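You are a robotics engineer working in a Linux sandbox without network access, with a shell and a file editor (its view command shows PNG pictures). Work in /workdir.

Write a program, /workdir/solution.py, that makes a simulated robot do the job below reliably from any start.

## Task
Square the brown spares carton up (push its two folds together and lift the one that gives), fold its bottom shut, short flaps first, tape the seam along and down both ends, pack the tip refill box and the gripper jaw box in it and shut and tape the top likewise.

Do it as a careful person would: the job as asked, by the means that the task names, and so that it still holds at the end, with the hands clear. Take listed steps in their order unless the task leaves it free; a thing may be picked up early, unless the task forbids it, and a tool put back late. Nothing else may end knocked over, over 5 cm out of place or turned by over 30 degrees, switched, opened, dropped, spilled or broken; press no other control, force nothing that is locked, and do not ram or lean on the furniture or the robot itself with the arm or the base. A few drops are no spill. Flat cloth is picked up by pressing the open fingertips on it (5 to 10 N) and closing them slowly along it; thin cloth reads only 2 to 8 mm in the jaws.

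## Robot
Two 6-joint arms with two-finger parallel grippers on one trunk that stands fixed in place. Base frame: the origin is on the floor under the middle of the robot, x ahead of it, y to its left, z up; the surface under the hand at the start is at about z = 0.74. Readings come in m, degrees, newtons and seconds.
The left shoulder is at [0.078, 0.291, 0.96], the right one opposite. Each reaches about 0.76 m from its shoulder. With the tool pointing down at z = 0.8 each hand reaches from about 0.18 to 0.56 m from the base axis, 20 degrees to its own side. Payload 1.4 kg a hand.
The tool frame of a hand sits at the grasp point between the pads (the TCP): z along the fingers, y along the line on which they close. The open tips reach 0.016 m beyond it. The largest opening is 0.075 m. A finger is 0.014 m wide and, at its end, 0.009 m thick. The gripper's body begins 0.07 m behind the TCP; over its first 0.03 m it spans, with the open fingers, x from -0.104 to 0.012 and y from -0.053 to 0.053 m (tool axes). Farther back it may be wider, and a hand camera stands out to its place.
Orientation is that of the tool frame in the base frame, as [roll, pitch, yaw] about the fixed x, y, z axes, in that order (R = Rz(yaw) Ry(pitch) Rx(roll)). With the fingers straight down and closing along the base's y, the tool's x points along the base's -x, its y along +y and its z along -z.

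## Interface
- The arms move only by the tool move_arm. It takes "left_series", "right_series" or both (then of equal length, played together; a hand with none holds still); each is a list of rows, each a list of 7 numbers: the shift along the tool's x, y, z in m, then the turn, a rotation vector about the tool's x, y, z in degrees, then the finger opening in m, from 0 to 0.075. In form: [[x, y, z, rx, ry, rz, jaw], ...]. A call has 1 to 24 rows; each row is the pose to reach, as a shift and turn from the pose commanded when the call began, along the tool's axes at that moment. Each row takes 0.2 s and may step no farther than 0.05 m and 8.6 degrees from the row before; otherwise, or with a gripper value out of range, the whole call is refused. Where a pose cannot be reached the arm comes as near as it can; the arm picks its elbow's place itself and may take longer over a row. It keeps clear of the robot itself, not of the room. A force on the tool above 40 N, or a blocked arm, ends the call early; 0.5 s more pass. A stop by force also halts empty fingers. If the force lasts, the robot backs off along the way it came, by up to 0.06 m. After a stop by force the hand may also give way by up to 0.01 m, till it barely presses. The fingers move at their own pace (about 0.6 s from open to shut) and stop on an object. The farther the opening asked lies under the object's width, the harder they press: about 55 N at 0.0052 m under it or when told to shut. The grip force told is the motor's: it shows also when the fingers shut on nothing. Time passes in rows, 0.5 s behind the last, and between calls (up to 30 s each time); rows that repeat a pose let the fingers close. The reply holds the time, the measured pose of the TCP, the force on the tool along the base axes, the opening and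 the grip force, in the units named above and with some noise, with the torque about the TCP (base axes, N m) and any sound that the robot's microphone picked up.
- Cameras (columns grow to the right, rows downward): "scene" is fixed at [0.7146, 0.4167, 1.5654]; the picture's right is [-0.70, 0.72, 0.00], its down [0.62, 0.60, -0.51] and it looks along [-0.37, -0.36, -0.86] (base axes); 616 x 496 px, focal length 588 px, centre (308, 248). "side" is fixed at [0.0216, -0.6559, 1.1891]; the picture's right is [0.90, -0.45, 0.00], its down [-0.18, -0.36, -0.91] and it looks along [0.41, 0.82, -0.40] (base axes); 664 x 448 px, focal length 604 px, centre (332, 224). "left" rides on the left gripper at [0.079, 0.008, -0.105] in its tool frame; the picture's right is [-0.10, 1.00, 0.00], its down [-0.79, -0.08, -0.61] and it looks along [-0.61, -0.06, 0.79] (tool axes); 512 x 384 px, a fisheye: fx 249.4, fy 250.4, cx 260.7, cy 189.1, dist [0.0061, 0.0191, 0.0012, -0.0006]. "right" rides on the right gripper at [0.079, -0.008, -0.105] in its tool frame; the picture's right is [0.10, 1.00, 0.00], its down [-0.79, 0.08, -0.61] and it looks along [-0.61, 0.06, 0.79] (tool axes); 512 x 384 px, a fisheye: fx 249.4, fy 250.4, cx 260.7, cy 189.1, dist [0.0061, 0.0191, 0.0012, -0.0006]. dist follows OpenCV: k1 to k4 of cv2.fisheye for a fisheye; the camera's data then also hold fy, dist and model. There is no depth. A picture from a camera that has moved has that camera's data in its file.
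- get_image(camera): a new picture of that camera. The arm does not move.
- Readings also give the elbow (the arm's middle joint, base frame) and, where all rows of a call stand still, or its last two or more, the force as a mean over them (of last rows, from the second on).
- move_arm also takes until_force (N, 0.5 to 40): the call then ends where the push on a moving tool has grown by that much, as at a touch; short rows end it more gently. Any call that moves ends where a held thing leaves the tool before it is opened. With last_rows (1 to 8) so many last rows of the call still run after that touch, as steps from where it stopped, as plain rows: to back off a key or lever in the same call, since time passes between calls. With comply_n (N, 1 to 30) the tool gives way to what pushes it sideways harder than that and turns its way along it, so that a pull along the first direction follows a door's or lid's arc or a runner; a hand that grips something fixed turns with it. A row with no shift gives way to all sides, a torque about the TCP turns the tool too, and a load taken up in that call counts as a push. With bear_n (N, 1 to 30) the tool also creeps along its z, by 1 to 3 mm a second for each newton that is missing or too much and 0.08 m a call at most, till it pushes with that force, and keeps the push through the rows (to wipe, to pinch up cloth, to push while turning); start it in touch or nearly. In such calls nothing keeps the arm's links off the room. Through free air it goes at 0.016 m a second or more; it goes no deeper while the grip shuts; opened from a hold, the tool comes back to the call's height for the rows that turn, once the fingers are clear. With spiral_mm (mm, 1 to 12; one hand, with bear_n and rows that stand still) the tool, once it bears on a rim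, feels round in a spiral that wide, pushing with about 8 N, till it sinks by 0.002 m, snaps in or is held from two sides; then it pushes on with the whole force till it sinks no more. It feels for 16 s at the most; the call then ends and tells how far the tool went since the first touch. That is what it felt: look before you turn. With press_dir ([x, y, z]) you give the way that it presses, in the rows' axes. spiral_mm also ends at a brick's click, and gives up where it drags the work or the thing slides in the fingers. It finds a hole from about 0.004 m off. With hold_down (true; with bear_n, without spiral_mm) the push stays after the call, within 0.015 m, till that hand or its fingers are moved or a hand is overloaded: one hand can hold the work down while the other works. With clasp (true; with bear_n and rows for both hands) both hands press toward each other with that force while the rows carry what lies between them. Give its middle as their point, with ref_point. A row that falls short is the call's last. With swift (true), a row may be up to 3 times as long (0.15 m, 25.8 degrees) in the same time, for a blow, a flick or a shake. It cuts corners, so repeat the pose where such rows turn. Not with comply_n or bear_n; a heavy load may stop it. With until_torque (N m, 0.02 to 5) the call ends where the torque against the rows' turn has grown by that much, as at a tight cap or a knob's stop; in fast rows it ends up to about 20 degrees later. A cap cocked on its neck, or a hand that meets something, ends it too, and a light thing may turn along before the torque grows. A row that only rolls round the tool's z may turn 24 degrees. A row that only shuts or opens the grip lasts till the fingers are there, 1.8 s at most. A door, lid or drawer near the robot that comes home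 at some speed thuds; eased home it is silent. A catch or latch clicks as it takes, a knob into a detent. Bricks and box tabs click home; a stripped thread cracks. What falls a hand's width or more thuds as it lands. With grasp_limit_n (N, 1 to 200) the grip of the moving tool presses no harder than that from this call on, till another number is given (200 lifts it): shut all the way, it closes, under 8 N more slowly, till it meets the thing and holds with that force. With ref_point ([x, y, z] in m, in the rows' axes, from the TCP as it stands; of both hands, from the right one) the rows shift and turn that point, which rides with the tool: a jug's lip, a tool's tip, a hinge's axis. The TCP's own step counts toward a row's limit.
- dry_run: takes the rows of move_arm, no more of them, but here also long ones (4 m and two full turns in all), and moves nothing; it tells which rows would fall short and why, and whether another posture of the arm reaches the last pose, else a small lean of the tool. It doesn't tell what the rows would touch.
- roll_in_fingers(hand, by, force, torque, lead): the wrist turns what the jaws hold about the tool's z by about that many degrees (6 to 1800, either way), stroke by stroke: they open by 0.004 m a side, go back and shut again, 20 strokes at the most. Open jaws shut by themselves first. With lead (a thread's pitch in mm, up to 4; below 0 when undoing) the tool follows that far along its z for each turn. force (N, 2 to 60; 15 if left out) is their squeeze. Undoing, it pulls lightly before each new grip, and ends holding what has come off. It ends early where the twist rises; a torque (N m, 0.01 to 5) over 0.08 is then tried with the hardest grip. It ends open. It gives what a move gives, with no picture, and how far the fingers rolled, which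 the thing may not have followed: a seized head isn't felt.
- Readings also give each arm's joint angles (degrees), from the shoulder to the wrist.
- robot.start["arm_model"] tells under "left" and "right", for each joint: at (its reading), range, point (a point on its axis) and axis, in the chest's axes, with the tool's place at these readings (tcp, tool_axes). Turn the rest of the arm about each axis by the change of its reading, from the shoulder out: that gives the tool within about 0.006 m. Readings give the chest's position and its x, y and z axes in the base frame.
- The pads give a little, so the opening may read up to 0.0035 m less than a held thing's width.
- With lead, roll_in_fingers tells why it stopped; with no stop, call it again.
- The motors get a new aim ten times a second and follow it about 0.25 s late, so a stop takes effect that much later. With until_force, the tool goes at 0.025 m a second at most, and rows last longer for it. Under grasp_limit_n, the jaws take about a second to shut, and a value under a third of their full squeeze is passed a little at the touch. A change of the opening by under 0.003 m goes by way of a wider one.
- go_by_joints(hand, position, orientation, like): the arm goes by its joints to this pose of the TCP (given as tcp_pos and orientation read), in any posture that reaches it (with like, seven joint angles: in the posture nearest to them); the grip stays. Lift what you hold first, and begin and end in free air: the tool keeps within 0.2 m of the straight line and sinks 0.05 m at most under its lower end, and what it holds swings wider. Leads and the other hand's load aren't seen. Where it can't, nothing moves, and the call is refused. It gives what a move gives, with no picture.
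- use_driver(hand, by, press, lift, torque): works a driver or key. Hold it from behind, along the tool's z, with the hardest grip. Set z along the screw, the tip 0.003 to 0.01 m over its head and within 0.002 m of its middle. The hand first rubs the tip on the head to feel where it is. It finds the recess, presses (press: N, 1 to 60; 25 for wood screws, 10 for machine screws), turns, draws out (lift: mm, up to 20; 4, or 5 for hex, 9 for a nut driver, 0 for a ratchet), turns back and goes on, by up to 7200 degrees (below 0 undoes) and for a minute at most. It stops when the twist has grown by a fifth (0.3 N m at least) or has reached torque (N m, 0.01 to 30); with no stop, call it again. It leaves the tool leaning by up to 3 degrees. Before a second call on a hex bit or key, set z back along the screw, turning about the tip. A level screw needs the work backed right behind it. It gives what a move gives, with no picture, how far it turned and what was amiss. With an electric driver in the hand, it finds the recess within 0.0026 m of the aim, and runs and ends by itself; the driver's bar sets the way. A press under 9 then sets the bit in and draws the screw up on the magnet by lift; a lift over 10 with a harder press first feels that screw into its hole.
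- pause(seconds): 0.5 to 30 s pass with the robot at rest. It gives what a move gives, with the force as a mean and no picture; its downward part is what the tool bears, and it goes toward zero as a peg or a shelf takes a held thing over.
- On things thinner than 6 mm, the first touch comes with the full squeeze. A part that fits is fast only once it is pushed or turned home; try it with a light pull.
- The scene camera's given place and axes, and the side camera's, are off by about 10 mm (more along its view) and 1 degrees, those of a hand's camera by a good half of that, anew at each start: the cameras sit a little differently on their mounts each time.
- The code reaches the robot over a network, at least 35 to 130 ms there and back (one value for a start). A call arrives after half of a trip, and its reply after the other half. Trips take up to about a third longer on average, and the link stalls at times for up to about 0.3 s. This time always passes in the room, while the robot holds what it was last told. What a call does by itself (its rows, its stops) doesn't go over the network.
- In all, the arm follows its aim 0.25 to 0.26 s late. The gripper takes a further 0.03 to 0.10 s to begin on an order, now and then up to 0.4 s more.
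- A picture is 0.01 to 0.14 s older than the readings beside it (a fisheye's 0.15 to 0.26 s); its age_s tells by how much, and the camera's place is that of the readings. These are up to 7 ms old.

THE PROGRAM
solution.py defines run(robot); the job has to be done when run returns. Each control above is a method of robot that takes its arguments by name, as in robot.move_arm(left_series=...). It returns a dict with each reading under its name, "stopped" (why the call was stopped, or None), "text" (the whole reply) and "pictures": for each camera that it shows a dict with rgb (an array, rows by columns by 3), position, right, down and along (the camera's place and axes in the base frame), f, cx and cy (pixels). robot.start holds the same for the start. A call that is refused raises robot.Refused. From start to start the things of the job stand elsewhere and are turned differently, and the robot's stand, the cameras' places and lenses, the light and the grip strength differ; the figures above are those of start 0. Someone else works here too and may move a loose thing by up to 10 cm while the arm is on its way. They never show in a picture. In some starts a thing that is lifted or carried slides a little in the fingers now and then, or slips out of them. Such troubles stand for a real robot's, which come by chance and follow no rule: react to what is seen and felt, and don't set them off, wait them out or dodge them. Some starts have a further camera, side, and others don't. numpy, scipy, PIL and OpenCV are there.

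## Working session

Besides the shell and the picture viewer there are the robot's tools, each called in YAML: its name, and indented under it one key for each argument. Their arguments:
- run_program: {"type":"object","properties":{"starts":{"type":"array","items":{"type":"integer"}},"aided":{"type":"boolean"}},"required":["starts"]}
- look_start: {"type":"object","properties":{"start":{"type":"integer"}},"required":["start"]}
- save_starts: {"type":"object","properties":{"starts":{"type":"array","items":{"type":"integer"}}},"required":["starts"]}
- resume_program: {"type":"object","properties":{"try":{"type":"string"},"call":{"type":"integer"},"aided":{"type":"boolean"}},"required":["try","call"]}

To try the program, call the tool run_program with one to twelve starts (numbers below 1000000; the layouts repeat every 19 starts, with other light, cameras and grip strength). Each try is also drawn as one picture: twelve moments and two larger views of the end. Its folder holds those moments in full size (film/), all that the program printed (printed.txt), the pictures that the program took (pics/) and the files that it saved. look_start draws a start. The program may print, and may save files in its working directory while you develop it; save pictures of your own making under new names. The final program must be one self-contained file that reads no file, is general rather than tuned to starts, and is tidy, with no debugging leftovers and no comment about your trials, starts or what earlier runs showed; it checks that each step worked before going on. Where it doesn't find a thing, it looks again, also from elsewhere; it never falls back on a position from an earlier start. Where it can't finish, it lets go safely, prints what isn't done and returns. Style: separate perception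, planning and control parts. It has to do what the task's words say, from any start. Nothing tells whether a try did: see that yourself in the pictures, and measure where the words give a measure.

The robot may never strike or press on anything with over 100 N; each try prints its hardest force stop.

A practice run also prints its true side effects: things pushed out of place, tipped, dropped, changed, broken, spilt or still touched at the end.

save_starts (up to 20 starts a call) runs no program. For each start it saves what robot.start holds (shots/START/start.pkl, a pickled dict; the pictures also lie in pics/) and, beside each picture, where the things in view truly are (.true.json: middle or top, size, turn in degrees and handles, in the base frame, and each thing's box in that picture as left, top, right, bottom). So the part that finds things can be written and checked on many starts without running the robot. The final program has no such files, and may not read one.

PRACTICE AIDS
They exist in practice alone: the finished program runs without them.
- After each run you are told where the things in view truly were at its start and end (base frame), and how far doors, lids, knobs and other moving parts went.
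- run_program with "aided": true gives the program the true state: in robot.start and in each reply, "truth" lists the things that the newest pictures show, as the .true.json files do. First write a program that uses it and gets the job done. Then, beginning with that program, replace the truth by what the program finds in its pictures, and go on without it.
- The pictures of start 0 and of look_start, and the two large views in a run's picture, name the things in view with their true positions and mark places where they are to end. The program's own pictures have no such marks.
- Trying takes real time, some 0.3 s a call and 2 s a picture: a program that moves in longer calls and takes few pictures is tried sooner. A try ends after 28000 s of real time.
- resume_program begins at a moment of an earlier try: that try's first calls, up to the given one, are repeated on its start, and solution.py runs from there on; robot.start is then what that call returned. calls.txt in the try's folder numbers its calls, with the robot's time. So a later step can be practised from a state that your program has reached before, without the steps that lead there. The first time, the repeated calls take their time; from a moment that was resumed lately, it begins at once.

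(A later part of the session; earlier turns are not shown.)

run_program:
  starts: [109,110,111,112,113,114,115,116,117,118]

```text
start 109: the program ran to its end; ended at 1199 s after 785 calls; force stops 0; side effects: none; picture: runs/098_start109/film.png
truly, at the start (base frame, m): brown spares carton middle [0.472, 0.131, 0.742], turned -85.0 degrees; tip refill box middle [0.474, 0.351, 0.761], turned -91.0 degrees; brown spares carton inside top [0.427, 0.127, 0.813], turned -85.0 degrees; gripper jaw box middle [0.618, -0.192, 0.758], turned -130.0 degrees; blue tape gun middle [0.33, -0.279, 0.769], turned -82.0 degrees; brown spares carton right bottom flap middle [0.405, -0.05, 0.744], turned to -0.0 degrees (shut 90.0, open 0.0); brown spares carton left bottom flap middle [0.387, 0.159, 0.748], turned to 0.0 degrees (shut 90.0, open 0.0)
truly, at the end (base frame, m): brown spares carton middle [0.465, 0.037, 0.792], turned -33.0 degrees; tip refill box middle [0.379, -0.044, 0.768], turned -33.0 degrees; gripper jaw box middle [0.427, 0.009, 0.765], turned -29.0 degrees; blue tape gun middle [0.334, -0.281, 0.769], turned -84.0 degrees; brown spares carton back top flap middle [0.41, -0.055, 0.843], turned to 90.1 degrees (shut 90.0, open 0.0); brown spares carton back wall middle [0.39, -0.085, 0.792], turned to 91.5 degrees (shut 90.0, open 0.0); brown spares carton right top flap middle [0.487, -0.063, 0.836], turned to 95.3 degrees (shut 90.0, open 0.0); brown spares carton left top flap middle [0.368, 0.015, 0.839], turned to 90.0 degrees (shut 90.0, open 0.0); brown spares carton left wall middle [0.338, 0.033, 0.792], turned to 88.5 degrees (shut 90.0, open 0.0); brown spares carton right wall middle [0.518, -0.082, 0.792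], turned to 88.5 degrees (shut 90.0, open 0.0); brown spares carton front top flap middle [0.446, 0.007, 0.843], turned to 90.3 degrees (shut 90.0, open 0.0); brown spares carton back bottom flap middle [0.41, -0.055, 0.742], turned to 90.0 degrees (shut 90.0, open 0.0); brown spares carton left bottom flap middle [0.368, 0.015, 0.745], turned to 89.7 degrees (shut 90.0, open 0.0); brown spares carton front bottom flap middle [0.446, 0.007, 0.742], turned to 90.0 degrees (shut 90.0, open 0.0)
truly, parts that move: brown spares carton right bottom flap turns from 90 (shut) to 0 (open) degrees: -0 at the start, -0 to 159.5 on the way, 89.7 at the end; brown spares carton left bottom flap turns from 90 (shut) to 0 (open) degrees: 0 at the start, 0 to 160.1 on the way, 89.7 at the end; brown spares carton front bottom flap turns from 90 (shut) to 0 (open) degrees: 0 at the start, -1.9 to 90.5 on the way, 90 at the end; brown spares carton left wall turns from 90 (shut) to 0 (open) degrees: 2 at the start, 2 to 135 on the way, 88.5 at the end; brown spares carton back bottom flap turns from 90 (shut) to 0 (open) degrees: 0 at the start, -1.7 to 90.5 on the way, 90 at the end; brown spares carton back wall turns from 90 (shut) to 0 (open) degrees: 178 at the start, 45 to 178 on the way, 91.5 at the end; brown spares carton left top flap turns from 90 (shut) to 0 (open) degrees: 0 at the start, -45.1 to 133.7 on the way, 90 at the end; brown spares carton front top flap turns from 90 (shut) to 0 (open) degrees: 0 at the start, -1.7 to 90.4 on the way, 90.3 at the end
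A step was interrupted: the tip refill box has moved.
The carton is packed, shut and taped.

start 110: the program ran to its end; ended at 1095 s after 693 calls; force stops 0; side effects: none; picture: runs/098_start110/film.png
truly, at the start (base frame, m): brown spares carton middle [0.402, 0.006, 0.742], turned -119.0 degrees; tip refill box middle [0.595, 0.313, 0.761], turned 46.0 degrees; brown spares carton inside top [0.363, 0.028, 0.813], turned -119.0 degrees; gripper jaw box middle [0.467, -0.464, 0.758], turned -60.0 degrees; blue tape gun middle [0.28, -0.429, 0.769], turned -82.0 degrees; brown spares carton right top flap middle [0.389, -0.187, 0.744], turned to -0.0 degrees (shut 90.0, open 0.0); brown spares carton back top flap middle [0.409, -0.158, 0.751], turned to 0.0 degrees (shut 90.0, open 0.0); brown spares carton right wall middle [0.316, -0.147, 0.744], turned to 2.0 degrees (shut 90.0, open 0.0)
truly, at the end (base frame, m): brown spares carton middle [0.481, 0.032, 0.792], turned -36.0 degrees; tip refill box middle [0.39, -0.045, 0.768], turned -35.0 degrees; brown spares carton inside top [0.438, -0.026, 0.748], turned -36.0 degrees; gripper jaw box middle [0.436, 0.008, 0.765], turned 142.0 degrees; blue tape gun middle [0.281, -0.435, 0.769], turned -81.0 degrees; brown spares carton back top flap middle [0.42, -0.058, 0.843], turned to 89.7 degrees (shut 90.0, open 0.0); brown spares carton back wall middle [0.399, -0.087, 0.792], turned to 91.5 degrees (shut 90.0, open 0.0); brown spares carton left top flap middle [0.383, 0.015, 0.839], turned to 90.0 degrees (shut 90.0, open 0.0); brown spares carton right top flap middle [0.497, -0.07, 0.836], turned to 95.4 degrees (shut 90.0, open 0.0); brown spares carton left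 wall middle [0.353, 0.035, 0.792], turned to 88.5 degrees (shut 90.0, open 0.0); brown spares carton right wall middle [0.526, -0.09, 0.792], turned to 88.5 degrees (shut 90.0, open 0.0); brown spares carton front top flap middle [0.46, 0.003, 0.843], turned to 90.3 degrees (shut 90.0, open 0.0); brown spares carton back bottom flap middle [0.42, -0.058, 0.742], turned to 90.0 degrees (shut 90.0, open 0.0); brown spares carton left bottom flap middle [0.383, 0.015, 0.745], turned to 89.7 degrees (shut 90.0, open 0.0)
truly, parts that move: brown spares carton right top flap turns from 90 (shut) to 0 (open) degrees: -0 at the start, -44.2 to 160.7 on the way, 95.4 at the end; brown spares carton back top flap turns from 90 (shut) to 0 (open) degrees: 0 at the start, -0.6 to 90.2 on the way, 89.7 at the end; brown spares carton right wall turns from 90 (shut) to 0 (open) degrees: 2 at the start, 2 to 135 on the way, 88.5 at the end; brown spares carton left bottom flap turns from 90 (shut) to 0 (open) degrees: 0 at the start, 0 to 160 on the way, 89.7 at the end; brown spares carton front bottom flap turns from 90 (shut) to 0 (open) degrees: 0 at the start, 0 to 90.5 on the way, 90.1 at the end; brown spares carton back bottom flap turns from 90 (shut) to 0 (open) degrees: 0 at the start, 0 to 90.5 on the way, 90 at the end; brown spares carton left wall turns from 90 (shut) to 0 (open) degrees: 2 at the start, 2 to 135 on the way, 88.5 at the end; brown spares carton right bottom flap turns from 90 (shut) to 0 (open) degrees: -0 at the start, -0 to 160.6 on the way, 89.7 at the end
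A step was interrupted: stopped in row 11 (right hand): the held thing left the tool; the commanded pose is now the measured one.
The carton is packed, shut and taped.

start 111: the program ran to its end; ended at 1250 s after 769 calls; force stops 0; side effects: none; picture: runs/098_start111/film.png
truly, at the start (base frame, m): brown spares carton middle [0.405, 0.023, 0.742], turned -82.0 degrees; tip refill box middle [0.435, 0.225, 0.761], turned 155.0 degrees; brown spares carton inside top [0.361, 0.017, 0.814], turned -82.0 degrees; gripper jaw box middle [0.622, -0.292, 0.758], turned 169.0 degrees; blue tape gun middle [0.38, -0.379, 0.769], turned -82.0 degrees; brown spares carton back bottom flap middle [0.338, -0.127, 0.75], turned to 0.0 degrees (shut 90.0, open 0.0); brown spares carton right wall middle [0.429, -0.151, 0.744], turned to 2.0 degrees (shut 90.0, open 0.0); drive bar middle [0.385, 0.925, 0.761], turned -90.0 degrees; plunger middle [0.56, 0.866, 0.778], turned -90.0 degrees
truly, at the end (base frame, m): brown spares carton middle [0.453, 0.023, 0.792], turned -34.0 degrees; tip refill box middle [0.371, -0.061, 0.768], turned 146.0 degrees; brown spares carton inside top [0.413, -0.037, 0.748], turned -34.0 degrees; gripper jaw box middle [0.415, -0.01, 0.765], turned -32.0 degrees; blue tape gun middle [0.385, -0.378, 0.769], turned -81.0 degrees; brown spares carton back top flap middle [0.396, -0.069, 0.843], turned to 89.6 degrees (shut 90.0, open 0.0); brown spares carton back wall middle [0.376, -0.099, 0.792], turned to 91.6 degrees (shut 90.0, open 0.0); brown spares carton right top flap middle [0.473, -0.078, 0.836], turned to 95.3 degrees (shut 90.0, open 0.0); brown spares carton left top flap middle [0.356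, 0.002, 0.839], turned to 90.0 degrees (shut 90.0, open 0.0); brown spares carton left wall middle [0.325, 0.021, 0.792], turned to 88.4 degrees (shut 90.0, open 0.0); brown spares carton right wall middle [0.503, -0.097, 0.792], turned to 88.4 degrees (shut 90.0, open 0.0); brown spares carton front top flap middle [0.433, -0.007, 0.843], turned to 90.3 degrees (shut 90.0, open 0.0); brown spares carton back bottom flap middle [0.396, -0.069, 0.742], turned to 90.0 degrees (shut 90.0, open 0.0); brown spares carton left bottom flap middle [0.356, 0.002, 0.745], turned to 89.7 degrees (shut 90.0, open 0.0); brown spares carton front bottom flap middle [0.433, -0.007, 0.742], turned to 90.0 degrees (shut 90.0, open 0.0)
truly, parts that move: brown spares carton back bottom flap turns from 90 (shut) to 0 (open) degrees: 0 at the start, -1.4 to 90.5 on the way, 90 at the end; brown spares carton right wall turns from 90 (shut) to 0 (open) degrees: 2 at the start, 2 to 135 on the way, 88.4 at the end; brown spares carton left wall turns from 90 (shut) to 0 (open) degrees: 2 at the start, 2 to 135 on the way, 88.4 at the end; brown spares carton left bottom flap turns from 90 (shut) to 0 (open) degrees: 0 at the start, 0 to 160 on the way, 89.7 at the end; brown spares carton left top flap turns from 90 (shut) to 0 (open) degrees: 0 at the start, -44 to 133.7 on the way, 90 at the end; brown spares carton front bottom flap turns from 90 (shut) to 0 (open) degrees: 0 at the start, -1.7 to 90.5 on the way, 90 at the end; brown spares carton front top flap turns from 90 (shut) to 0 (open) degrees: 0 at the start, -1.3 to 90.4 on the way, 90.3 at the end; brown spares carton back wall turns from 90 (shut) to 0 (open) degrees: 178 at the start, 45 to 178 on the way, 91.6 at the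 end
The carton is packed, shut and taped.

start 112: the program ran to its end; ended at 1087 s after 702 calls; force stops 0; side effects: none; picture: runs/098_start112/film.png
truly, at the start (base frame, m): brown spares carton middle [0.353, 0.042, 0.742], turned -84.0 degrees; tip refill box middle [0.336, 0.296, 0.761], turned -126.0 degrees; brown spares carton inside top [0.309, 0.037, 0.813], turned -84.0 degrees; gripper jaw box middle [0.613, -0.287, 0.758], turned -9.0 degrees; blue tape gun middle [0.33, -0.379, 0.769], turned -82.0 degrees; brown spares carton left wall middle [0.349, 0.077, 0.748], turned to 2.0 degrees (shut 90.0, open 0.0); brown spares carton left top flap middle [0.431, 0.086, 0.748], turned to 0.0 degrees (shut 90.0, open 0.0); brown spares carton left bottom flap middle [0.267, 0.068, 0.748], turned to 0.0 degrees (shut 90.0, open 0.0); brown spares carton front top flap middle [0.439, 0.052, 0.742], turned to 0.0 degrees (shut 90.0, open 0.0); brown spares carton front bottom flap middle [0.267, 0.032, 0.742], turned to 0.0 degrees (shut 90.0, open 0.0); brown spares carton back wall middle [0.369, -0.097, 0.751], turned to 178.0 degrees (shut 90.0, open 0.0); brown spares carton back top flap middle [0.454, -0.087, 0.751], turned to 0.0 degrees (shut 90.0, open 0.0); brown spares carton back bottom flap middle [0.283, -0.107, 0.751], turned to 0.0 degrees (shut 90.0, open 0.0); leaflet middle [0.665, 0.021, 0.873], turned -91.0 degrees; brown spares carton right wall middle [0.373, -0.132, 0.744], turned to 2.0 degrees (shut 90.0, open 0.0); brown spares carton right top flap middle [0.454, -0.123, 0.744], turned to -0.0 degrees (shut 90.0, open 0.0)
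truly, at the end (base frame, m): brown spares carton middle [0.461, 0.014, 0.792], turned -35.0 degrees; tip refill box middle [0.378, -0.068, 0.768], turned 145.0 degrees; brown spares carton inside top [0.42, -0.045, 0.748], turned -35.0 degrees; gripper jaw box middle [0.427, -0.02, 0.765], turned 145.0 degrees; blue tape gun middle [0.332, -0.385, 0.769], turned -84.0 degrees; brown spares carton back top flap middle [0.403, -0.077, 0.843], turned to 90.3 degrees (shut 90.0, open 0.0); brown spares carton back wall middle [0.382, -0.106, 0.792], turned to 91.6 degrees (shut 90.0, open 0.0); brown spares carton right top flap middle [0.48, -0.087, 0.836], turned to 95.0 degrees (shut 90.0, open 0.0); brown spares carton left top flap middle [0.364, -0.005, 0.839], turned to 90.0 degrees (shut 90.0, open 0.0); brown spares carton left wall middle [0.334, 0.015, 0.792], turned to 88.4 degrees (shut 90.0, open 0.0); brown spares carton right wall middle [0.51, -0.107, 0.792], turned to 88.4 degrees (shut 90.0, open 0.0); brown spares carton front top flap middle [0.441, -0.015, 0.843], turned to 90.4 degrees (shut 90.0, open 0.0); brown spares carton back bottom flap middle [0.403, -0.077, 0.742], turned to 90.0 degrees (shut 90.0, open 0.0); brown spares carton left bottom flap middle [0.364, -0.005, 0.745], turned to 89.7 degrees (shut 90.0, open 0.0); brown spares carton front bottom flap middle [0.441, -0.015, 0.742], turned to 90.0 degrees (shut 90.0, open 0.0)
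truly, parts that move: brown spares carton left wall turns from 90 (shut) to 0 (open) degrees: 2 at the start, 2 to 135 on the way, 88.4 at the end; brown spares carton left top flap turns from 90 (shut) to 0 (open) degrees: 0 at the start, -46.7 to 133.5 on the way, 90 at the end; brown spares carton left bottom flap turns from 90 (shut) to 0 (open) degrees: 0 at the start, 0 to 159.9 on the way, 89.7 at the end; brown spares carton front top flap turns from 90 (shut) to 0 (open) degrees: 0 at the start, -1.7 to 90.5 on the way, 90.4 at the end; brown spares carton front bottom flap turns from 90 (shut) to 0 (open) degrees: 0 at the start, 0 to 90.5 on the way, 90 at the end; brown spares carton back wall turns from 90 (shut) to 0 (open) degrees: 178 at the start, 45 to 178 on the way, 91.6 at the end; brown spares carton back top flap turns from 90 (shut) to 0 (open) degrees: 0 at the start, 0 to 90.6 on the way, 90.3 at the end; brown spares carton back bottom flap turns from 90 (shut) to 0 (open) degrees: 0 at the start, -0.8 to 90.5 on the way, 90 at the end
A step was interrupted: the tape gun slipped from the fingers.
A step was interrupted: stopped in row 1 (right hand): the held thing left the tool; the commanded pose is now the measured one.
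The carton is packed, shut and taped.

start 113: the program ran to its end; ended at 1115 s after 703 calls; force stops 0; side effects: none; picture: runs/098_start113/film.png
truly, at the start (base frame, m): brown spares carton middle [0.398, -0.006, 0.742], turned -100.0 degrees; tip refill box middle [0.478, 0.353, 0.761], turned 61.0 degrees; brown spares carton inside top [0.354, 0.002, 0.814], turned -100.0 degrees; gripper jaw box middle [0.51, -0.376, 0.758], turned -88.0 degrees; brown spares carton back bottom flap middle [0.29, -0.129, 0.75], turned to 0.0 degrees (shut 90.0, open 0.0); brown spares carton right bottom flap middle [0.287, -0.164, 0.744], turned to -0.0 degrees (shut 90.0, open 0.0); brown spares carton back wall middle [0.375, -0.144, 0.75], turned to 178.0 degrees (shut 90.0, open 0.0); brown spares carton right wall middle [0.369, -0.178, 0.744], turned to 2.0 degrees (shut 90.0, open 0.0); brown spares carton front bottom flap middle [0.313, 0.009, 0.742], turned to 0.0 degrees (shut 90.0, open 0.0); brown spares carton back top flap middle [0.46, -0.158, 0.75], turned to 0.0 degrees (shut 90.0, open 0.0); brown spares carton right top flap middle [0.45, -0.192, 0.744], turned to -0.0 degrees (shut 90.0, open 0.0); brown spares carton left bottom flap middle [0.323, 0.043, 0.749], turned to 0.0 degrees (shut 90.0, open 0.0); brown spares carton left wall middle [0.404, 0.029, 0.749], turned to 2.0 degrees (shut 90.0, open 0.0); blue tape gun middle [0.33, -0.329, 0.769], turned -82.0 degrees; brown spares carton front top flap middle [0.484, -0.02, 0.742], turned to 0.0 degrees (shut 90.0, open 0.0); brown spares carton left top flap middle [0.486, 0.015, 0.749], turned to 0.0 degrees (shut 90.0, open 0.0)
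truly, at the end (base frame, m): brown spares carton middle [0.443, 0.013, 0.792], turned -37.0 degrees; tip refill box middle [0.352, -0.061, 0.768], turned -38.0 degrees; brown spares carton inside top [0.399, -0.044, 0.748], turned -37.0 degrees; gripper jaw box middle [0.402, -0.005, 0.765], turned 142.0 degrees; blue tape gun middle [0.337, -0.33, 0.769], turned -81.0 degrees; brown spares carton back top flap middle [0.38, -0.075, 0.843], turned to 90.3 degrees (shut 90.0, open 0.0); brown spares carton back wall middle [0.359, -0.103, 0.792], turned to 91.5 degrees (shut 90.0, open 0.0); brown spares carton right top flap middle [0.457, -0.089, 0.836], turned to 95.1 degrees (shut 90.0, open 0.0); brown spares carton left top flap middle [0.345, -0.001, 0.839], turned to 90.0 degrees (shut 90.0, open 0.0); brown spares carton right wall middle [0.486, -0.11, 0.792], turned to 88.5 degrees (shut 90.0, open 0.0); brown spares carton left wall middle [0.316, 0.02, 0.792], turned to 88.5 degrees (shut 90.0, open 0.0); brown spares carton front top flap middle [0.421, -0.015, 0.843], turned to 90.3 degrees (shut 90.0, open 0.0); brown spares carton back bottom flap middle [0.38, -0.075, 0.742], turned to 90.0 degrees (shut 90.0, open 0.0); brown spares carton right bottom flap middle [0.457, -0.089, 0.745], turned to 89.7 degrees (shut 90.0, open 0.0); brown spares carton left bottom flap middle [0.345, -0.001, 0.745], turned to 89.7 degrees (shut 90.0, open 0.0); brown spares carton front bottom flap middle [0.421, -0.015, 0.742], turned to 90.0 degrees (shut 90.0, open 0.0)
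truly, parts that move: brown spares carton back bottom flap turns from 90 (shut) to 0 (open) degrees: 0 at the start, -1.2 to 90.5 on the way, 90 at the end; brown spares carton right bottom flap turns from 90 (shut) to 0 (open) degrees: -0 at the start, -0 to 159.7 on the way, 89.7 at the end; brown spares carton back wall turns from 90 (shut) to 0 (open) degrees: 178 at the start, 45 to 178 on the way, 91.5 at the end; brown spares carton right wall turns from 90 (shut) to 0 (open) degrees: 2 at the start, 2 to 135 on the way, 88.5 at the end; brown spares carton front bottom flap turns from 90 (shut) to 0 (open) degrees: 0 at the start, 0 to 90.5 on the way, 90 at the end; brown spares carton back top flap turns from 90 (shut) to 0 (open) degrees: 0 at the start, -0.1 to 90.6 on the way, 90.3 at the end; brown spares carton right top flap turns from 90 (shut) to 0 (open) degrees: -0 at the start, -39.3 to 160.2 on the way, 95.1 at the end; brown spares carton left bottom flap turns from 90 (shut) to 0 (open) degrees: 0 at the start, 0 to 160.3 on the way, 89.7 at the end
The carton is packed, shut and taped.

start 114: the program ran to its end; ended at 1130 s after 713 calls; force stops 0; side effects: none; picture: runs/098_start114/film.png
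truly, at the start (base frame, m): brown spares carton middle [0.37, 0.056, 0.742], turned -118.0 degrees; tip refill box middle [0.371, 0.332, 0.761], turned 128.0 degrees; brown spares carton inside top [0.331, 0.076, 0.814], turned -118.0 degrees; gripper jaw box middle [0.51, -0.242, 0.758], turned 130.0 degrees; brown spares carton back wall middle [0.305, -0.068, 0.75], turned to 178.0 degrees (shut 90.0, open 0.0); brown spares carton right wall middle [0.289, -0.099, 0.744], turned to 2.0 degrees (shut 90.0, open 0.0); brown spares carton back top flap middle [0.382, -0.108, 0.75], turned to 0.0 degrees (shut 90.0, open 0.0); brown spares carton right top flap middle [0.362, -0.137, 0.744], turned to -0.0 degrees (shut 90.0, open 0.0); brown spares carton left bottom flap middle [0.314, 0.125, 0.748], turned to 0.0 degrees (shut 90.0, open 0.0); brown spares carton back bottom flap middle [0.229, -0.028, 0.75], turned to 0.0 degrees (shut 90.0, open 0.0); brown spares carton right bottom flap middle [0.216, -0.061, 0.744], turned to -0.0 degrees (shut 90.0, open 0.0); brown spares carton front bottom flap middle [0.294, 0.096, 0.742], turned to 0.0 degrees (shut 90.0, open 0.0); brown spares carton left wall middle [0.387, 0.087, 0.748], turned to 2.0 degrees (shut 90.0, open 0.0); brown spares carton front top flap middle [0.447, 0.016, 0.742], turned to 0.0 degrees (shut 90.0, open 0.0); brown spares carton left top flap middle [0.46, 0.049, 0.748], turned to 0.0 degrees (shut 90.0, open 0.0); blue tape gun middle [0.33, -0.329, 0.769], turned -82.0 degrees
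truly, at the end (base frame, m): brown spares carton middle [0.458, 0.023, 0.792], turned -33.0 degrees; tip refill box middle [0.377, -0.061, 0.768], turned 147.0 degrees; brown spares carton inside top [0.419, -0.037, 0.748], turned -33.0 degrees; gripper jaw box middle [0.417, -0.005, 0.765], turned -37.0 degrees; blue tape gun middle [0.332, -0.337, 0.769], turned -81.0 degrees; brown spares carton back top flap middle [0.402, -0.069, 0.843], turned to 90.2 degrees (shut 90.0, open 0.0); brown spares carton back wall middle [0.382, -0.099, 0.792], turned to 91.5 degrees (shut 90.0, open 0.0); brown spares carton right top flap middle [0.479, -0.078, 0.836], turned to 94.8 degrees (shut 90.0, open 0.0); brown spares carton left top flap middle [0.361, 0.002, 0.839], turned to 90.0 degrees (shut 90.0, open 0.0); brown spares carton left wall middle [0.331, 0.02, 0.792], turned to 88.5 degrees (shut 90.0, open 0.0); brown spares carton front top flap middle [0.439, -0.007, 0.843], turned to 90.3 degrees (shut 90.0, open 0.0); brown spares carton right wall middle [0.51, -0.096, 0.792], turned to 88.5 degrees (shut 90.0, open 0.0); brown spares carton back bottom flap middle [0.402, -0.069, 0.742], turned to 90.0 degrees (shut 90.0, open 0.0); brown spares carton right bottom flap middle [0.479, -0.077, 0.745], turned to 89.7 degrees (shut 90.0, open 0.0); brown spares carton left bottom flap middle [0.361, 0.002, 0.745], turned to 89.7 degrees (shut 90.0, open 0.0)
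truly, parts that move: brown spares carton back wall turns from 90 (shut) to 0 (open) degrees: 178 at the start, 45 to 178 on the way, 91.5 at the end; brown spares carton right wall turns from 90 (shut) to 0 (open) degrees: 2 at the start, 2 to 135 on the way, 88.5 at the end; brown spares carton back top flap turns from 90 (shut) to 0 (open) degrees: 0 at the start, -0.6 to 90.4 on the way, 90.2 at the end; brown spares carton right top flap turns from 90 (shut) to 0 (open) degrees: -0 at the start, -46.7 to 159.5 on the way, 94.8 at the end; brown spares carton left bottom flap turns from 90 (shut) to 0 (open) degrees: 0 at the start, 0 to 160.7 on the way, 89.7 at the end; brown spares carton back bottom flap turns from 90 (shut) to 0 (open) degrees: 0 at the start, -0.3 to 90.5 on the way, 90 at the end; brown spares carton right bottom flap turns from 90 (shut) to 0 (open) degrees: -0 at the start, -0 to 159.9 on the way, 89.7 at the end; brown spares carton front bottom flap turns from 90 (shut) to 0 (open) degrees: 0 at the start, 0 to 90.5 on the way, 90.1 at the end
A step was interrupted: the tip refill box has moved.
A step was interrupted: stopped in row 4 (left hand): the held thing left the tool; the commanded pose is now the measured one.
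The carton is packed, shut and taped.

start 115: the program ran to its end; ended at 1094 s after 686 calls; force stops 1, the hardest at 58 N; side effects: none; picture: runs/098_start115/film.png
truly, at the start (base frame, m): brown spares carton middle [0.455, 0.088, 0.742], turned -106.0 degrees; tip refill box middle [0.516, 0.347, 0.761], turned 1.0 degrees; brown spares carton inside top [0.412, 0.1, 0.813], turned -106.0 degrees; gripper jaw box middle [0.578, -0.242, 0.758], turned -132.0 degrees; blue tape gun middle [0.38, -0.329, 0.769], turned -82.0 degrees; brown spares carton right wall middle [0.407, -0.081, 0.744], turned to 2.0 degrees (shut 90.0, open 0.0); brown spares carton right bottom flap middle [0.328, -0.058, 0.744], turned to -0.0 degrees (shut 90.0, open 0.0); brown spares carton right top flap middle [0.486, -0.103, 0.744], turned to -0.0 degrees (shut 90.0, open 0.0)
truly, at the end (base frame, m): brown spares carton middle [0.463, 0.031, 0.792], turned -33.0 degrees; tip refill box middle [0.382, -0.054, 0.768], turned -32.0 degrees; brown spares carton inside top [0.424, -0.03, 0.748], turned -33.0 degrees; gripper jaw box middle [0.427, -0.002, 0.765], turned -31.0 degrees; blue tape gun middle [0.385, -0.33, 0.769], turned -81.0 degrees; brown spares carton back top flap middle [0.408, -0.062, 0.843], turned to 89.9 degrees (shut 90.0, open 0.0); brown spares carton back wall middle [0.389, -0.093, 0.792], turned to 91.7 degrees (shut 90.0, open 0.0); brown spares carton right top flap middle [0.485, -0.07, 0.836], turned to 95.1 degrees (shut 90.0, open 0.0); brown spares carton left top flap middle [0.366, 0.008, 0.839], turned to 90.0 degrees (shut 90.0, open 0.0); brown spares carton left wall middle [0.336, 0.027, 0.792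], turned to 88.3 degrees (shut 90.0, open 0.0); brown spares carton right wall middle [0.516, -0.089, 0.792], turned to 88.3 degrees (shut 90.0, open 0.0); brown spares carton front top flap middle [0.444, 0.001, 0.843], turned to 90.3 degrees (shut 90.0, open 0.0); brown spares carton back bottom flap middle [0.408, -0.062, 0.742], turned to 90.0 degrees (shut 90.0, open 0.0); brown spares carton right bottom flap middle [0.485, -0.07, 0.745], turned to 89.7 degrees (shut 90.0, open 0.0); brown spares carton left bottom flap middle [0.366, 0.008, 0.745], turned to 89.7 degrees (shut 90.0, open 0.0); brown spares carton front bottom flap middle [0.444, 0.001, 0.742], turned to 90.0 degrees (shut 90.0, open 0.0)
truly, parts that move: brown spares carton right wall turns from 90 (shut) to 0 (open) degrees: 2 at the start, 2 to 135 on the way, 88.3 at the end; brown spares carton right bottom flap turns from 90 (shut) to 0 (open) degrees: -0 at the start, -0 to 160.3 on the way, 89.7 at the end; brown spares carton right top flap turns from 90 (shut) to 0 (open) degrees: -0 at the start, -41.2 to 160.6 on the way, 95.1 at the end; brown spares carton left bottom flap turns from 90 (shut) to 0 (open) degrees: 0 at the start, 0 to 160.2 on the way, 89.7 at the end; brown spares carton front bottom flap turns from 90 (shut) to 0 (open) degrees: 0 at the start, -1.5 to 90.6 on the way, 90 at the end; brown spares carton left wall turns from 90 (shut) to 0 (open) degrees: 2 at the start, 2 to 135 on the way, 88.3 at the end; brown spares carton back bottom flap turns from 90 (shut) to 0 (open) degrees: 0 at the start, -1.5 to 90.5 on the way, 90 at the end; brown spares carton back wall turns from 90 (shut) to 0 (open) degrees: 178 at the start, 45 to 178 on the way, 91.7 at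 the end
A step was interrupted: the tip refill box has moved.
A step was interrupted: stopped in row 8 (left hand): the force on the tool passed its limit at 58 N (the readings are from after the stop); the commanded pose is now the measured one.
The carton is packed, shut and taped.

start 116: the program ran to its end; ended at 1100 s after 693 calls; force stops 0; side effects: none; picture: runs/098_start116/film.png
truly, at the start (base frame, m): tip refill box middle [0.485, 0.206, 0.761], turned -52.0 degrees; brown spares carton inside top [0.345, -0.05, 0.813], turned -90.0 degrees; gripper jaw box middle [0.536, -0.48, 0.758], turned -148.0 degrees; brown spares carton back bottom flap middle [0.304, -0.19, 0.751], turned to 0.0 degrees (shut 90.0, open 0.0); brown spares carton right bottom flap middle [0.308, -0.225, 0.744], turned to -0.0 degrees (shut 90.0, open 0.0); brown spares carton back wall middle [0.39, -0.19, 0.751], turned to 178.0 degrees (shut 90.0, open 0.0); brown spares carton right wall middle [0.39, -0.225, 0.744], turned to 2.0 degrees (shut 90.0, open 0.0); brown spares carton left bottom flap middle [0.308, -0.015, 0.748], turned to 0.0 degrees (shut 90.0, open 0.0); brown spares carton left wall middle [0.39, -0.015, 0.748], turned to 2.0 degrees (shut 90.0, open 0.0); brown spares carton front bottom flap middle [0.304, -0.05, 0.742], turned to 0.0 degrees (shut 90.0, open 0.0); brown spares carton right top flap middle [0.472, -0.225, 0.744], turned to -0.0 degrees (shut 90.0, open 0.0); brown spares carton back top flap middle [0.476, -0.19, 0.751], turned to 0.0 degrees (shut 90.0, open 0.0); brown spares carton left top flap middle [0.472, -0.015, 0.748], turned to 0.0 degrees (shut 90.0, open 0.0); brown spares carton front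 top flap middle [0.476, -0.05, 0.742], turned to 0.0 degrees (shut 90.0, open 0.0); blue tape gun middle [0.33, -0.479, 0.769], turned -82.0 degrees; leaflet middle [0.714, -0.12, 0.873], turned -90.0 degrees
truly, at the end (base frame, m): brown spares carton middle [0.48, 0.033, 0.792], turned -32.0 degrees; tip refill box middle [0.401, -0.052, 0.768], turned -32.0 degrees; brown spares carton inside top [0.443, -0.028, 0.748], turned -32.0 degrees; gripper jaw box middle [0.444, 0.0, 0.765], turned -32.0 degrees; blue tape gun middle [0.328, -0.465, 0.769], turned -84.0 degrees; brown spares carton back top flap middle [0.427, -0.06, 0.843], turned to 90.2 degrees (shut 90.0, open 0.0); brown spares carton back wall middle [0.408, -0.091, 0.792], turned to 91.5 degrees (shut 90.0, open 0.0); brown spares carton right top flap middle [0.505, -0.067, 0.836], turned to 95.2 degrees (shut 90.0, open 0.0); brown spares carton left top flap middle [0.384, 0.009, 0.839], turned to 90.0 degrees (shut 90.0, open 0.0); brown spares carton left wall middle [0.353, 0.027, 0.792], turned to 88.5 degrees (shut 90.0, open 0.0); brown spares carton front top flap middle [0.462, 0.003, 0.843], turned to 90.3 degrees (shut 90.0, open 0.0); brown spares carton back bottom flap middle [0.427, -0.06, 0.742], turned to 90.0 degrees (shut 90.0, open 0.0); brown spares carton right wall middle [0.535, -0.085, 0.792], turned to 88.5 degrees (shut 90.0, open 0.0); brown spares carton right bottom flap middle [0.504, -0.067, 0.745], turned to 89.7 degrees (shut 90.0, open 0.0); brown spares carton left bottom flap middle [0.384, 0.009, 0.745], turned to 89.7 degrees (shut 90.0, open 0.0)
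truly, parts that move: brown spares carton back bottom flap turns from 90 (shut) to 0 (open) degrees: 0 at the start, -1.6 to 90.5 on the way, 90 at the end; brown spares carton right bottom flap turns from 90 (shut) to 0 (open) degrees: -0 at the start, -0 to 160.8 on the way, 89.7 at the end; brown spares carton back wall turns from 90 (shut) to 0 (open) degrees: 178 at the start, 45 to 178 on the way, 91.5 at the end; brown spares carton right wall turns from 90 (shut) to 0 (open) degrees: 2 at the start, 2 to 135 on the way, 88.5 at the end; brown spares carton left bottom flap turns from 90 (shut) to 0 (open) degrees: 0 at the start, 0 to 160.3 on the way, 89.7 at the end; brown spares carton left wall turns from 90 (shut) to 0 (open) degrees: 2 at the start, 2 to 135 on the way, 88.5 at the end; brown spares carton front bottom flap turns from 90 (shut) to 0 (open) degrees: 0 at the start, -1.3 to 90.5 on the way, 90.1 at the end; brown spares carton right top flap turns from 90 (shut) to 0 (open) degrees: -0 at the start, -39.6 to 160.9 on the way, 95.2 at the end
The carton is packed, shut and taped.

start 117: the program ran to its end; ended at 1108 s after 704 calls; force stops 0; side effects: none; picture: runs/098_start117/film.png
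truly, at the start (base frame, m): brown spares carton middle [0.419, 0.138, 0.742], turned -124.0 degrees; tip refill box middle [0.438, 0.363, 0.761], turned 97.0 degrees; brown spares carton inside top [0.383, 0.163, 0.813], turned -124.0 degrees; gripper jaw box middle [0.518, -0.272, 0.758], turned 24.0 degrees; blue tape gun middle [0.33, -0.279, 0.769], turned -82.0 degrees; brown spares carton left bottom flap middle [0.371, 0.213, 0.748], turned to 0.0 degrees (shut 90.0, open 0.0); brown spares carton front bottom flap middle [0.348, 0.186, 0.742], turned to 0.0 degrees (shut 90.0, open 0.0); brown spares carton left wall middle [0.439, 0.167, 0.748], turned to 2.0 degrees (shut 90.0, open 0.0); brown spares carton back bottom flap middle [0.269, 0.071, 0.751], turned to 0.0 degrees (shut 90.0, open 0.0); brown spares carton right bottom flap middle [0.252, 0.04, 0.744], turned to -0.0 degrees (shut 90.0, open 0.0); brown spares carton back wall middle [0.34, 0.022, 0.751], turned to 178.0 degrees (shut 90.0, open 0.0); brown spares carton left top flap middle [0.507, 0.12, 0.748], turned to 0.0 degrees (shut 90.0, open 0.0); brown spares carton front top flap middle [0.491, 0.089, 0.742], turned to 0.0 degrees (shut 90.0, open 0.0); brown spares carton right wall middle [0.32, -0.007, 0.744], turned to 2.0 degrees (shut 90.0, open 0.0); brown spares carton back top flap middle [0.412, -0.027, 0.751], turned to 0.0 degrees (shut 90.0, open 0.0); brown spares carton right top flap middle [0.389, -0.053, 0.744], turned to -0.0 degrees (shut 90.0, open 0.0)
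truly, at the end (base frame, m): brown spares carton middle [0.473, 0.036, 0.792], turned -33.0 degrees; tip refill box middle [0.392, -0.049, 0.768], turned 148.0 degrees; brown spares carton inside top [0.434, -0.025, 0.748], turned -33.0 degrees; gripper jaw box middle [0.435, 0.012, 0.765], turned 147.0 degrees; blue tape gun middle [0.328, -0.284, 0.769], turned -84.0 degrees; brown spares carton back top flap middle [0.418, -0.057, 0.843], turned to 90.3 degrees (shut 90.0, open 0.0); brown spares carton back wall middle [0.399, -0.087, 0.792], turned to 91.6 degrees (shut 90.0, open 0.0); brown spares carton right top flap middle [0.495, -0.065, 0.836], turned to 95.0 degrees (shut 90.0, open 0.0); brown spares carton left top flap middle [0.376, 0.013, 0.839], turned to 90.0 degrees (shut 90.0, open 0.0); brown spares carton left wall middle [0.346, 0.032, 0.792], turned to 88.4 degrees (shut 90.0, open 0.0); brown spares carton right wall middle [0.526, -0.083, 0.792], turned to 88.4 degrees (shut 90.0, open 0.0); brown spares carton front top flap middle [0.454, 0.006, 0.843], turned to 90.3 degrees (shut 90.0, open 0.0); brown spares carton back bottom flap middle [0.418, -0.057, 0.742], turned to 90.0 degrees (shut 90.0, open 0.0); brown spares carton right bottom flap middle [0.495, -0.065, 0.745], turned to 89.7 degrees (shut 90.0, open 0.0); brown spares carton left bottom flap middle [0.376, 0.013, 0.745], turned to 89.7 degrees (shut 90.0, open 0.0); brown spares carton front bottom flap middle [0.454, 0.006, 0.742], turned to 90.0 degrees (shut 90.0, open 0.0)
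truly, parts that move: brown spares carton left bottom flap turns from 90 (shut) to 0 (open) degrees: 0 at the start, 0 to 160.8 on the way, 89.7 at the end; brown spares carton front bottom flap turns from 90 (shut) to 0 (open) degrees: 0 at the start, 0 to 90.6 on the way, 90 at the end; brown spares carton left wall turns from 90 (shut) to 0 (open) degrees: 2 at the start, 2 to 135 on the way, 88.4 at the end; brown spares carton back bottom flap turns from 90 (shut) to 0 (open) degrees: 0 at the start, 0 to 90.5 on the way, 90 at the end; brown spares carton right bottom flap turns from 90 (shut) to 0 (open) degrees: -0 at the start, -0 to 160.2 on the way, 89.7 at the end; brown spares carton back wall turns from 90 (shut) to 0 (open) degrees: 178 at the start, 45 to 178 on the way, 91.6 at the end; brown spares carton left top flap turns from 90 (shut) to 0 (open) degrees: 0 at the start, -40.5 to 133.6 on the way, 90 at the end; brown spares carton front top flap turns from 90 (shut) to 0 (open) degrees: 0 at the start, -1.4 to 90.5 on the way, 90.3 at the end
The carton is packed, shut and taped.

start 118: the program ran to its end; ended at 1180 s after 721 calls; force stops 0; side effects: none; picture: runs/098_start118/film.png
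truly, at the start (base frame, m): brown spares carton middle [0.352, 0.111, 0.742], turned -77.0 degrees; tip refill box middle [0.56, 0.33, 0.761], turned -103.0 degrees; brown spares carton inside top [0.308, 0.101, 0.813], turned -77.0 degrees; gripper jaw box middle [0.529, -0.304, 0.758], turned 68.0 degrees; blue tape gun middle [0.28, -0.279, 0.769], turned -82.0 degrees; brown spares carton right bottom flap middle [0.311, -0.078, 0.744], turned to -0.0 degrees (shut 90.0, open 0.0)
truly, at the end (base frame, m): brown spares carton middle [0.455, 0.04, 0.792], turned -33.0 degrees; tip refill box middle [0.373, -0.044, 0.768], turned -33.0 degrees; brown spares carton inside top [0.416, -0.02, 0.748], turned -33.0 degrees; gripper jaw box middle [0.413, 0.011, 0.765], turned 144.0 degrees; blue tape gun middle [0.285, -0.276, 0.769], turned -80.0 degrees; brown spares carton back top flap middle [0.399, -0.052, 0.843], turned to 90.1 degrees (shut 90.0, open 0.0); brown spares carton back wall middle [0.38, -0.082, 0.792], turned to 91.5 degrees (shut 90.0, open 0.0); brown spares carton left top flap middle [0.358, 0.018, 0.839], turned to 90.0 degrees (shut 90.0, open 0.0); brown spares carton right top flap middle [0.477, -0.06, 0.836], turned to 95.4 degrees (shut 90.0, open 0.0); brown spares carton left wall middle [0.327, 0.037, 0.792], turned to 88.5 degrees (shut 90.0, open 0.0); brown spares carton front top flap middle [0.435, 0.01, 0.843], turned to 90.3 degrees (shut 90.0, open 0.0); brown spares carton right wall middle [0.507, -0.079, 0.792], turned to 88.5 degrees (shut 90.0, open 0.0); brown spares carton back bottom flap middle [0.399, -0.052, 0.742], turned to 90.0 degrees (shut 90.0, open 0.0); brown spares carton left bottom flap middle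 [0.358, 0.018, 0.745], turned to 89.7 degrees (shut 90.0, open 0.0); brown spares carton front bottom flap middle [0.435, 0.01, 0.742], turned to 90.0 degrees (shut 90.0, open 0.0)
truly, parts that move: brown spares carton right bottom flap turns from 90 (shut) to 0 (open) degrees: -0 at the start, -0 to 160 on the way, 89.7 at the end; brown spares carton left wall turns from 90 (shut) to 0 (open) degrees: 2 at the start, 2 to 135 on the way, 88.5 at the end; brown spares carton left top flap turns from 90 (shut) to 0 (open) degrees: 0 at the start, -43.6 to 133.5 on the way, 90 at the end; brown spares carton left bottom flap turns from 90 (shut) to 0 (open) degrees: 0 at the start, 0 to 160 on the way, 89.7 at the end; brown spares carton front top flap turns from 90 (shut) to 0 (open) degrees: 0 at the start, -1.5 to 90.4 on the way, 90.3 at the end; brown spares carton front bottom flap turns from 90 (shut) to 0 (open) degrees: 0 at the start, -2.1 to 90.5 on the way, 90 at the end; brown spares carton back wall turns from 90 (shut) to 0 (open) degrees: 178 at the start, 45 to 178 on the way, 91.5 at the end; brown spares carton back top flap turns from 90 (shut) to 0 (open) degrees: 0 at the start, -0.7 to 90.3 on the way, 90.1 at the end
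The carton is packed, shut and taped.
```

```bash
cd /workdir; md5sum solution.py; for d in runs/098_*; do echo "== $d $(tail -1 $d/calls.txt)"; cat $d/printed.txt; done
```

```text
af797433ec0c49abde0b093e081b6eb7  solution.py
== runs/098_start109 785 1198.6 s move_arm
A step was interrupted: the tip refill box has moved.
The carton is packed, shut and taped.
== runs/098_start110 693 1094.9 s move_arm
A step was interrupted: stopped in row 11 (right hand): the held thing left the tool; the commanded pose is now the measured one.
The carton is packed, shut and taped.
== runs/098_start111 769 1249.8 s move_arm
The carton is packed, shut and taped.
== runs/098_start112 702 1086.8 s move_arm
A step was interrupted: the tape gun slipped from the fingers.
A step was interrupted: stopped in row 1 (right hand): the held thing left the tool; the commanded pose is now the measured one.
The carton is packed, shut and taped.
== runs/098_start113 703 1115.2 s move_arm
The carton is packed, shut and taped.
== runs/098_start114 713 1130.3 s move_arm
A step was interrupted: the tip refill box has moved.
A step was interrupted: stopped in row 4 (left hand): the held thing left the tool; the commanded pose is now the measured one.
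The carton is packed, shut and taped.
== runs/098_start115 686 1094.3 s move_arm
A step was interrupted: the tip refill box has moved.
A step was interrupted: stopped in row 8 (left hand): the force on the tool passed its limit at 58 N (the readings are from after the stop); the commanded pose is now the measured one.
The carton is packed, shut and taped.
== runs/098_start116 693 1100.0 s move_arm
The carton is packed, shut and taped.
== runs/098_start117 704 1107.7 s move_arm
The carton is packed, shut and taped.
== runs/098_start118 721 1179.8 s move_arm
The carton is packed, shut and taped.
```

```bash
cd /workdir && export OMP_NUM_THREADS=1; cat t/ends_b.py t/tails.py | head -70; time python3 t/ends_b.py 098 && cp tmp/a.png tmp/seams098.png; time python3 t/tails.py 098 && cp tmp/a.png tmp/tails098.png
```

```text
# python3 t/ends.py RUN : the pictures of the tape checks (left, right) of bottom and top -> tmp/a.png
import sys,glob,json,os,numpy as np,cv2
rows=[]
for d in sorted(sum((glob.glob(f'/workdir/runs/{a}*') for a in sys.argv[1:]),[])):
    num=lambda f:int(os.path.basename(f).split('_')[0]); kind=lambda f:f.split('_')[-1][:-4]
    F=sorted(glob.glob(d+'/pics/*.png'),key=num); tri=[]
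    for i,f in enumerate(F):
        if kind(f)!='scene' or num(f)<250: continue
        g={}
        for x in F[i+1:]:
            if kind(x)=='scene': break
            g[kind(x)]=x
        if len(g)<2 or 'left' not in g or 'right' not in g: continue
        J={k:json.load(open(v[:-4]+'.json')) for k,v in g.items()}; P={k:np.array(j['position']) for k,j in J.items()}
        if all(0.92<p[2]<1.09 and abs(p[1])>0.19 for p in P.values()) and P['right'][0]-P['left'][0]>0.1 and all(abs(J[k]['along'][2])<0.5 for k in J):
            tri.append((num(f),g['left'],g['right']))
    groups=[]
    for t in tri:
        if groups and t[0]-groups[-1][-1][0]<12: groups[-1].append(t)
        else: groups.append([t])
    print(os.path.basename(d),[[t[0] for t in g] for g in groups])
    ims=[]
    for g in (groups[0],groups[-1]) if groups else ():
        for f in g[0][1:]:
            im=cv2.imread(f)[30:200,140:400][::-1,::-1].astype(np.float32); ims.append(cv2.resize(np.clip(im*1.45,0,255).astype(np.uint8),(260,170),interpolation=cv2.INTER_AREA))
        cv2.putText(ims[-2],f'{os.path.basename(d)[9:]} @{g[0][0]}',(3,12),0,0.42,(0,255,255),1)
    if ims: rows.append(np.hstack(ims))
cv2.imwrite('/workdir/tmp/a.png',np.vstack(rows))
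# python3 t/tails.py RUN.. : unrolled strips (from the check pictures) with a 10 mm scale, and tail lengths -> tmp/a.png
exec(open('/workdir/t/env.py').read())
from multiprocessing import Pool
num=lambda f:int(os.path.basename(f).split('_')[0]); kind=lambda f:f.split('_')[-1][:-4]
def groups_of(d):
    F=sorted(glob.glob(d+'/pics/*.png'),key=num); tri=[]
    for i,f in enumerate(F):
        if kind(f)!='scene' or num(f)<250: continue
        g={}
        for x in F[i+1:]:
            if kind(x)=='scene': break
            g[kind(x)]=x
        if 'left' not in g or 'right' not in g: continue
        J={k:json.load(open(v[:-4]+'.json')) for k,v in g.items()}; P={k:np.array(j['position']) for k,j in J.items()}
        if all(0.92<p[2]<1.09 and abs(p[1])>0.19 for p in P.values()) and P['right'][0]-P['left'][0]>0.1 and all(abs(J[k]['along'][2])<0.5 for k in J):
            tri.append((num(f),f,g['left'],g['right']))
    G=[]
    for t in tri:
        if G and t[0]-G[-1][-1][0]<12: G[-1].append(t)
        else: G.append([t])
    return G
def pic(f,slack):
    D=json.load(open(f[:-4]+'.json')); D['rgb']=np.array(Image.open(f).convert('RGB'))
    return Picture(D,camera_pose(D),slack,np.array([[0,0,-9,0.]]))
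def one(job):
    d,g,top=job; C=Carton(); C.angles={k:(90. if top else 0.) for k in C.angles}; C.angles['wall']=90.
    C=C.folded(front=90,back=90,left=90,right=90); z=TABLE+HINGE['front']+(BOARD if top else FLAP)
    out=[]
    for side,fs in ((-1,[t[2] for t in g]),(1,[t[3] for t in g])):
        best=None
        for f in fs:
            p=pic(f,(0.02,3))
            for x,y,yaw in ((0.42,-0.03,-33),(0.405,-0.035,-37),(0.435,-0.03,-32)):
                c=C.at(level([x,y,z],yaw)); r=fit([p],[c],[{**ON_TABLE,'wall':3}],[]); r=fit([p.seen_from(r.cameras[0])],r.things,[{**ON_TABLE,'wall':3}],[],0.008)
                m=2*r.found[0]-r.expected[0]
                if best is None or m>best[0]: best=(m,p.seen_from(r.cameras[0]),r.things[0])
        m,p,c=best; rim=c.rim()
        s=np.arange(-0.03,0.075,0.0005); a=np.arange(-0.05,0.05,0.0005); A,S=np.meshgrid(a,s)
        W=apply(rim,np.stack([side*(0.109+np.minimum(S,0))+A*cos(c.angles['wall']),A,BOARD-np.maximum(S,0)],-1).reshape(-1,3))
        im=sample(p.rgb,p.project(W).reshape(*S.shape,2)); im=np.clip(im*150/np.median(im[80:,:,0]),0,255).astype(np.uint8)
        L=np.log(sample(p.rgb,p.project(W).reshape(*S.shape,2))); c1=L[...,0]-L[...,2]
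        im=np.ascontiguousarray(im[:,30:170])
098_start109 [[467], [816]]
098_start110 [[378], [722]]
098_start111 [[446], [800]]
098_start112 [[383], [728]]
098_start113 [[404], [733]]
098_start114 [[424], [741]]
098_start115 [[367], [716]]
098_start116 [[365], [723]]
098_start117 [[408], [731]]
098_start118 [[421], [749]]
real	0m0.848s
user	0m0.376s
sys	0m0.040s

real	0m8.074s
user	0m14.970s
sys	0m0.234s
```

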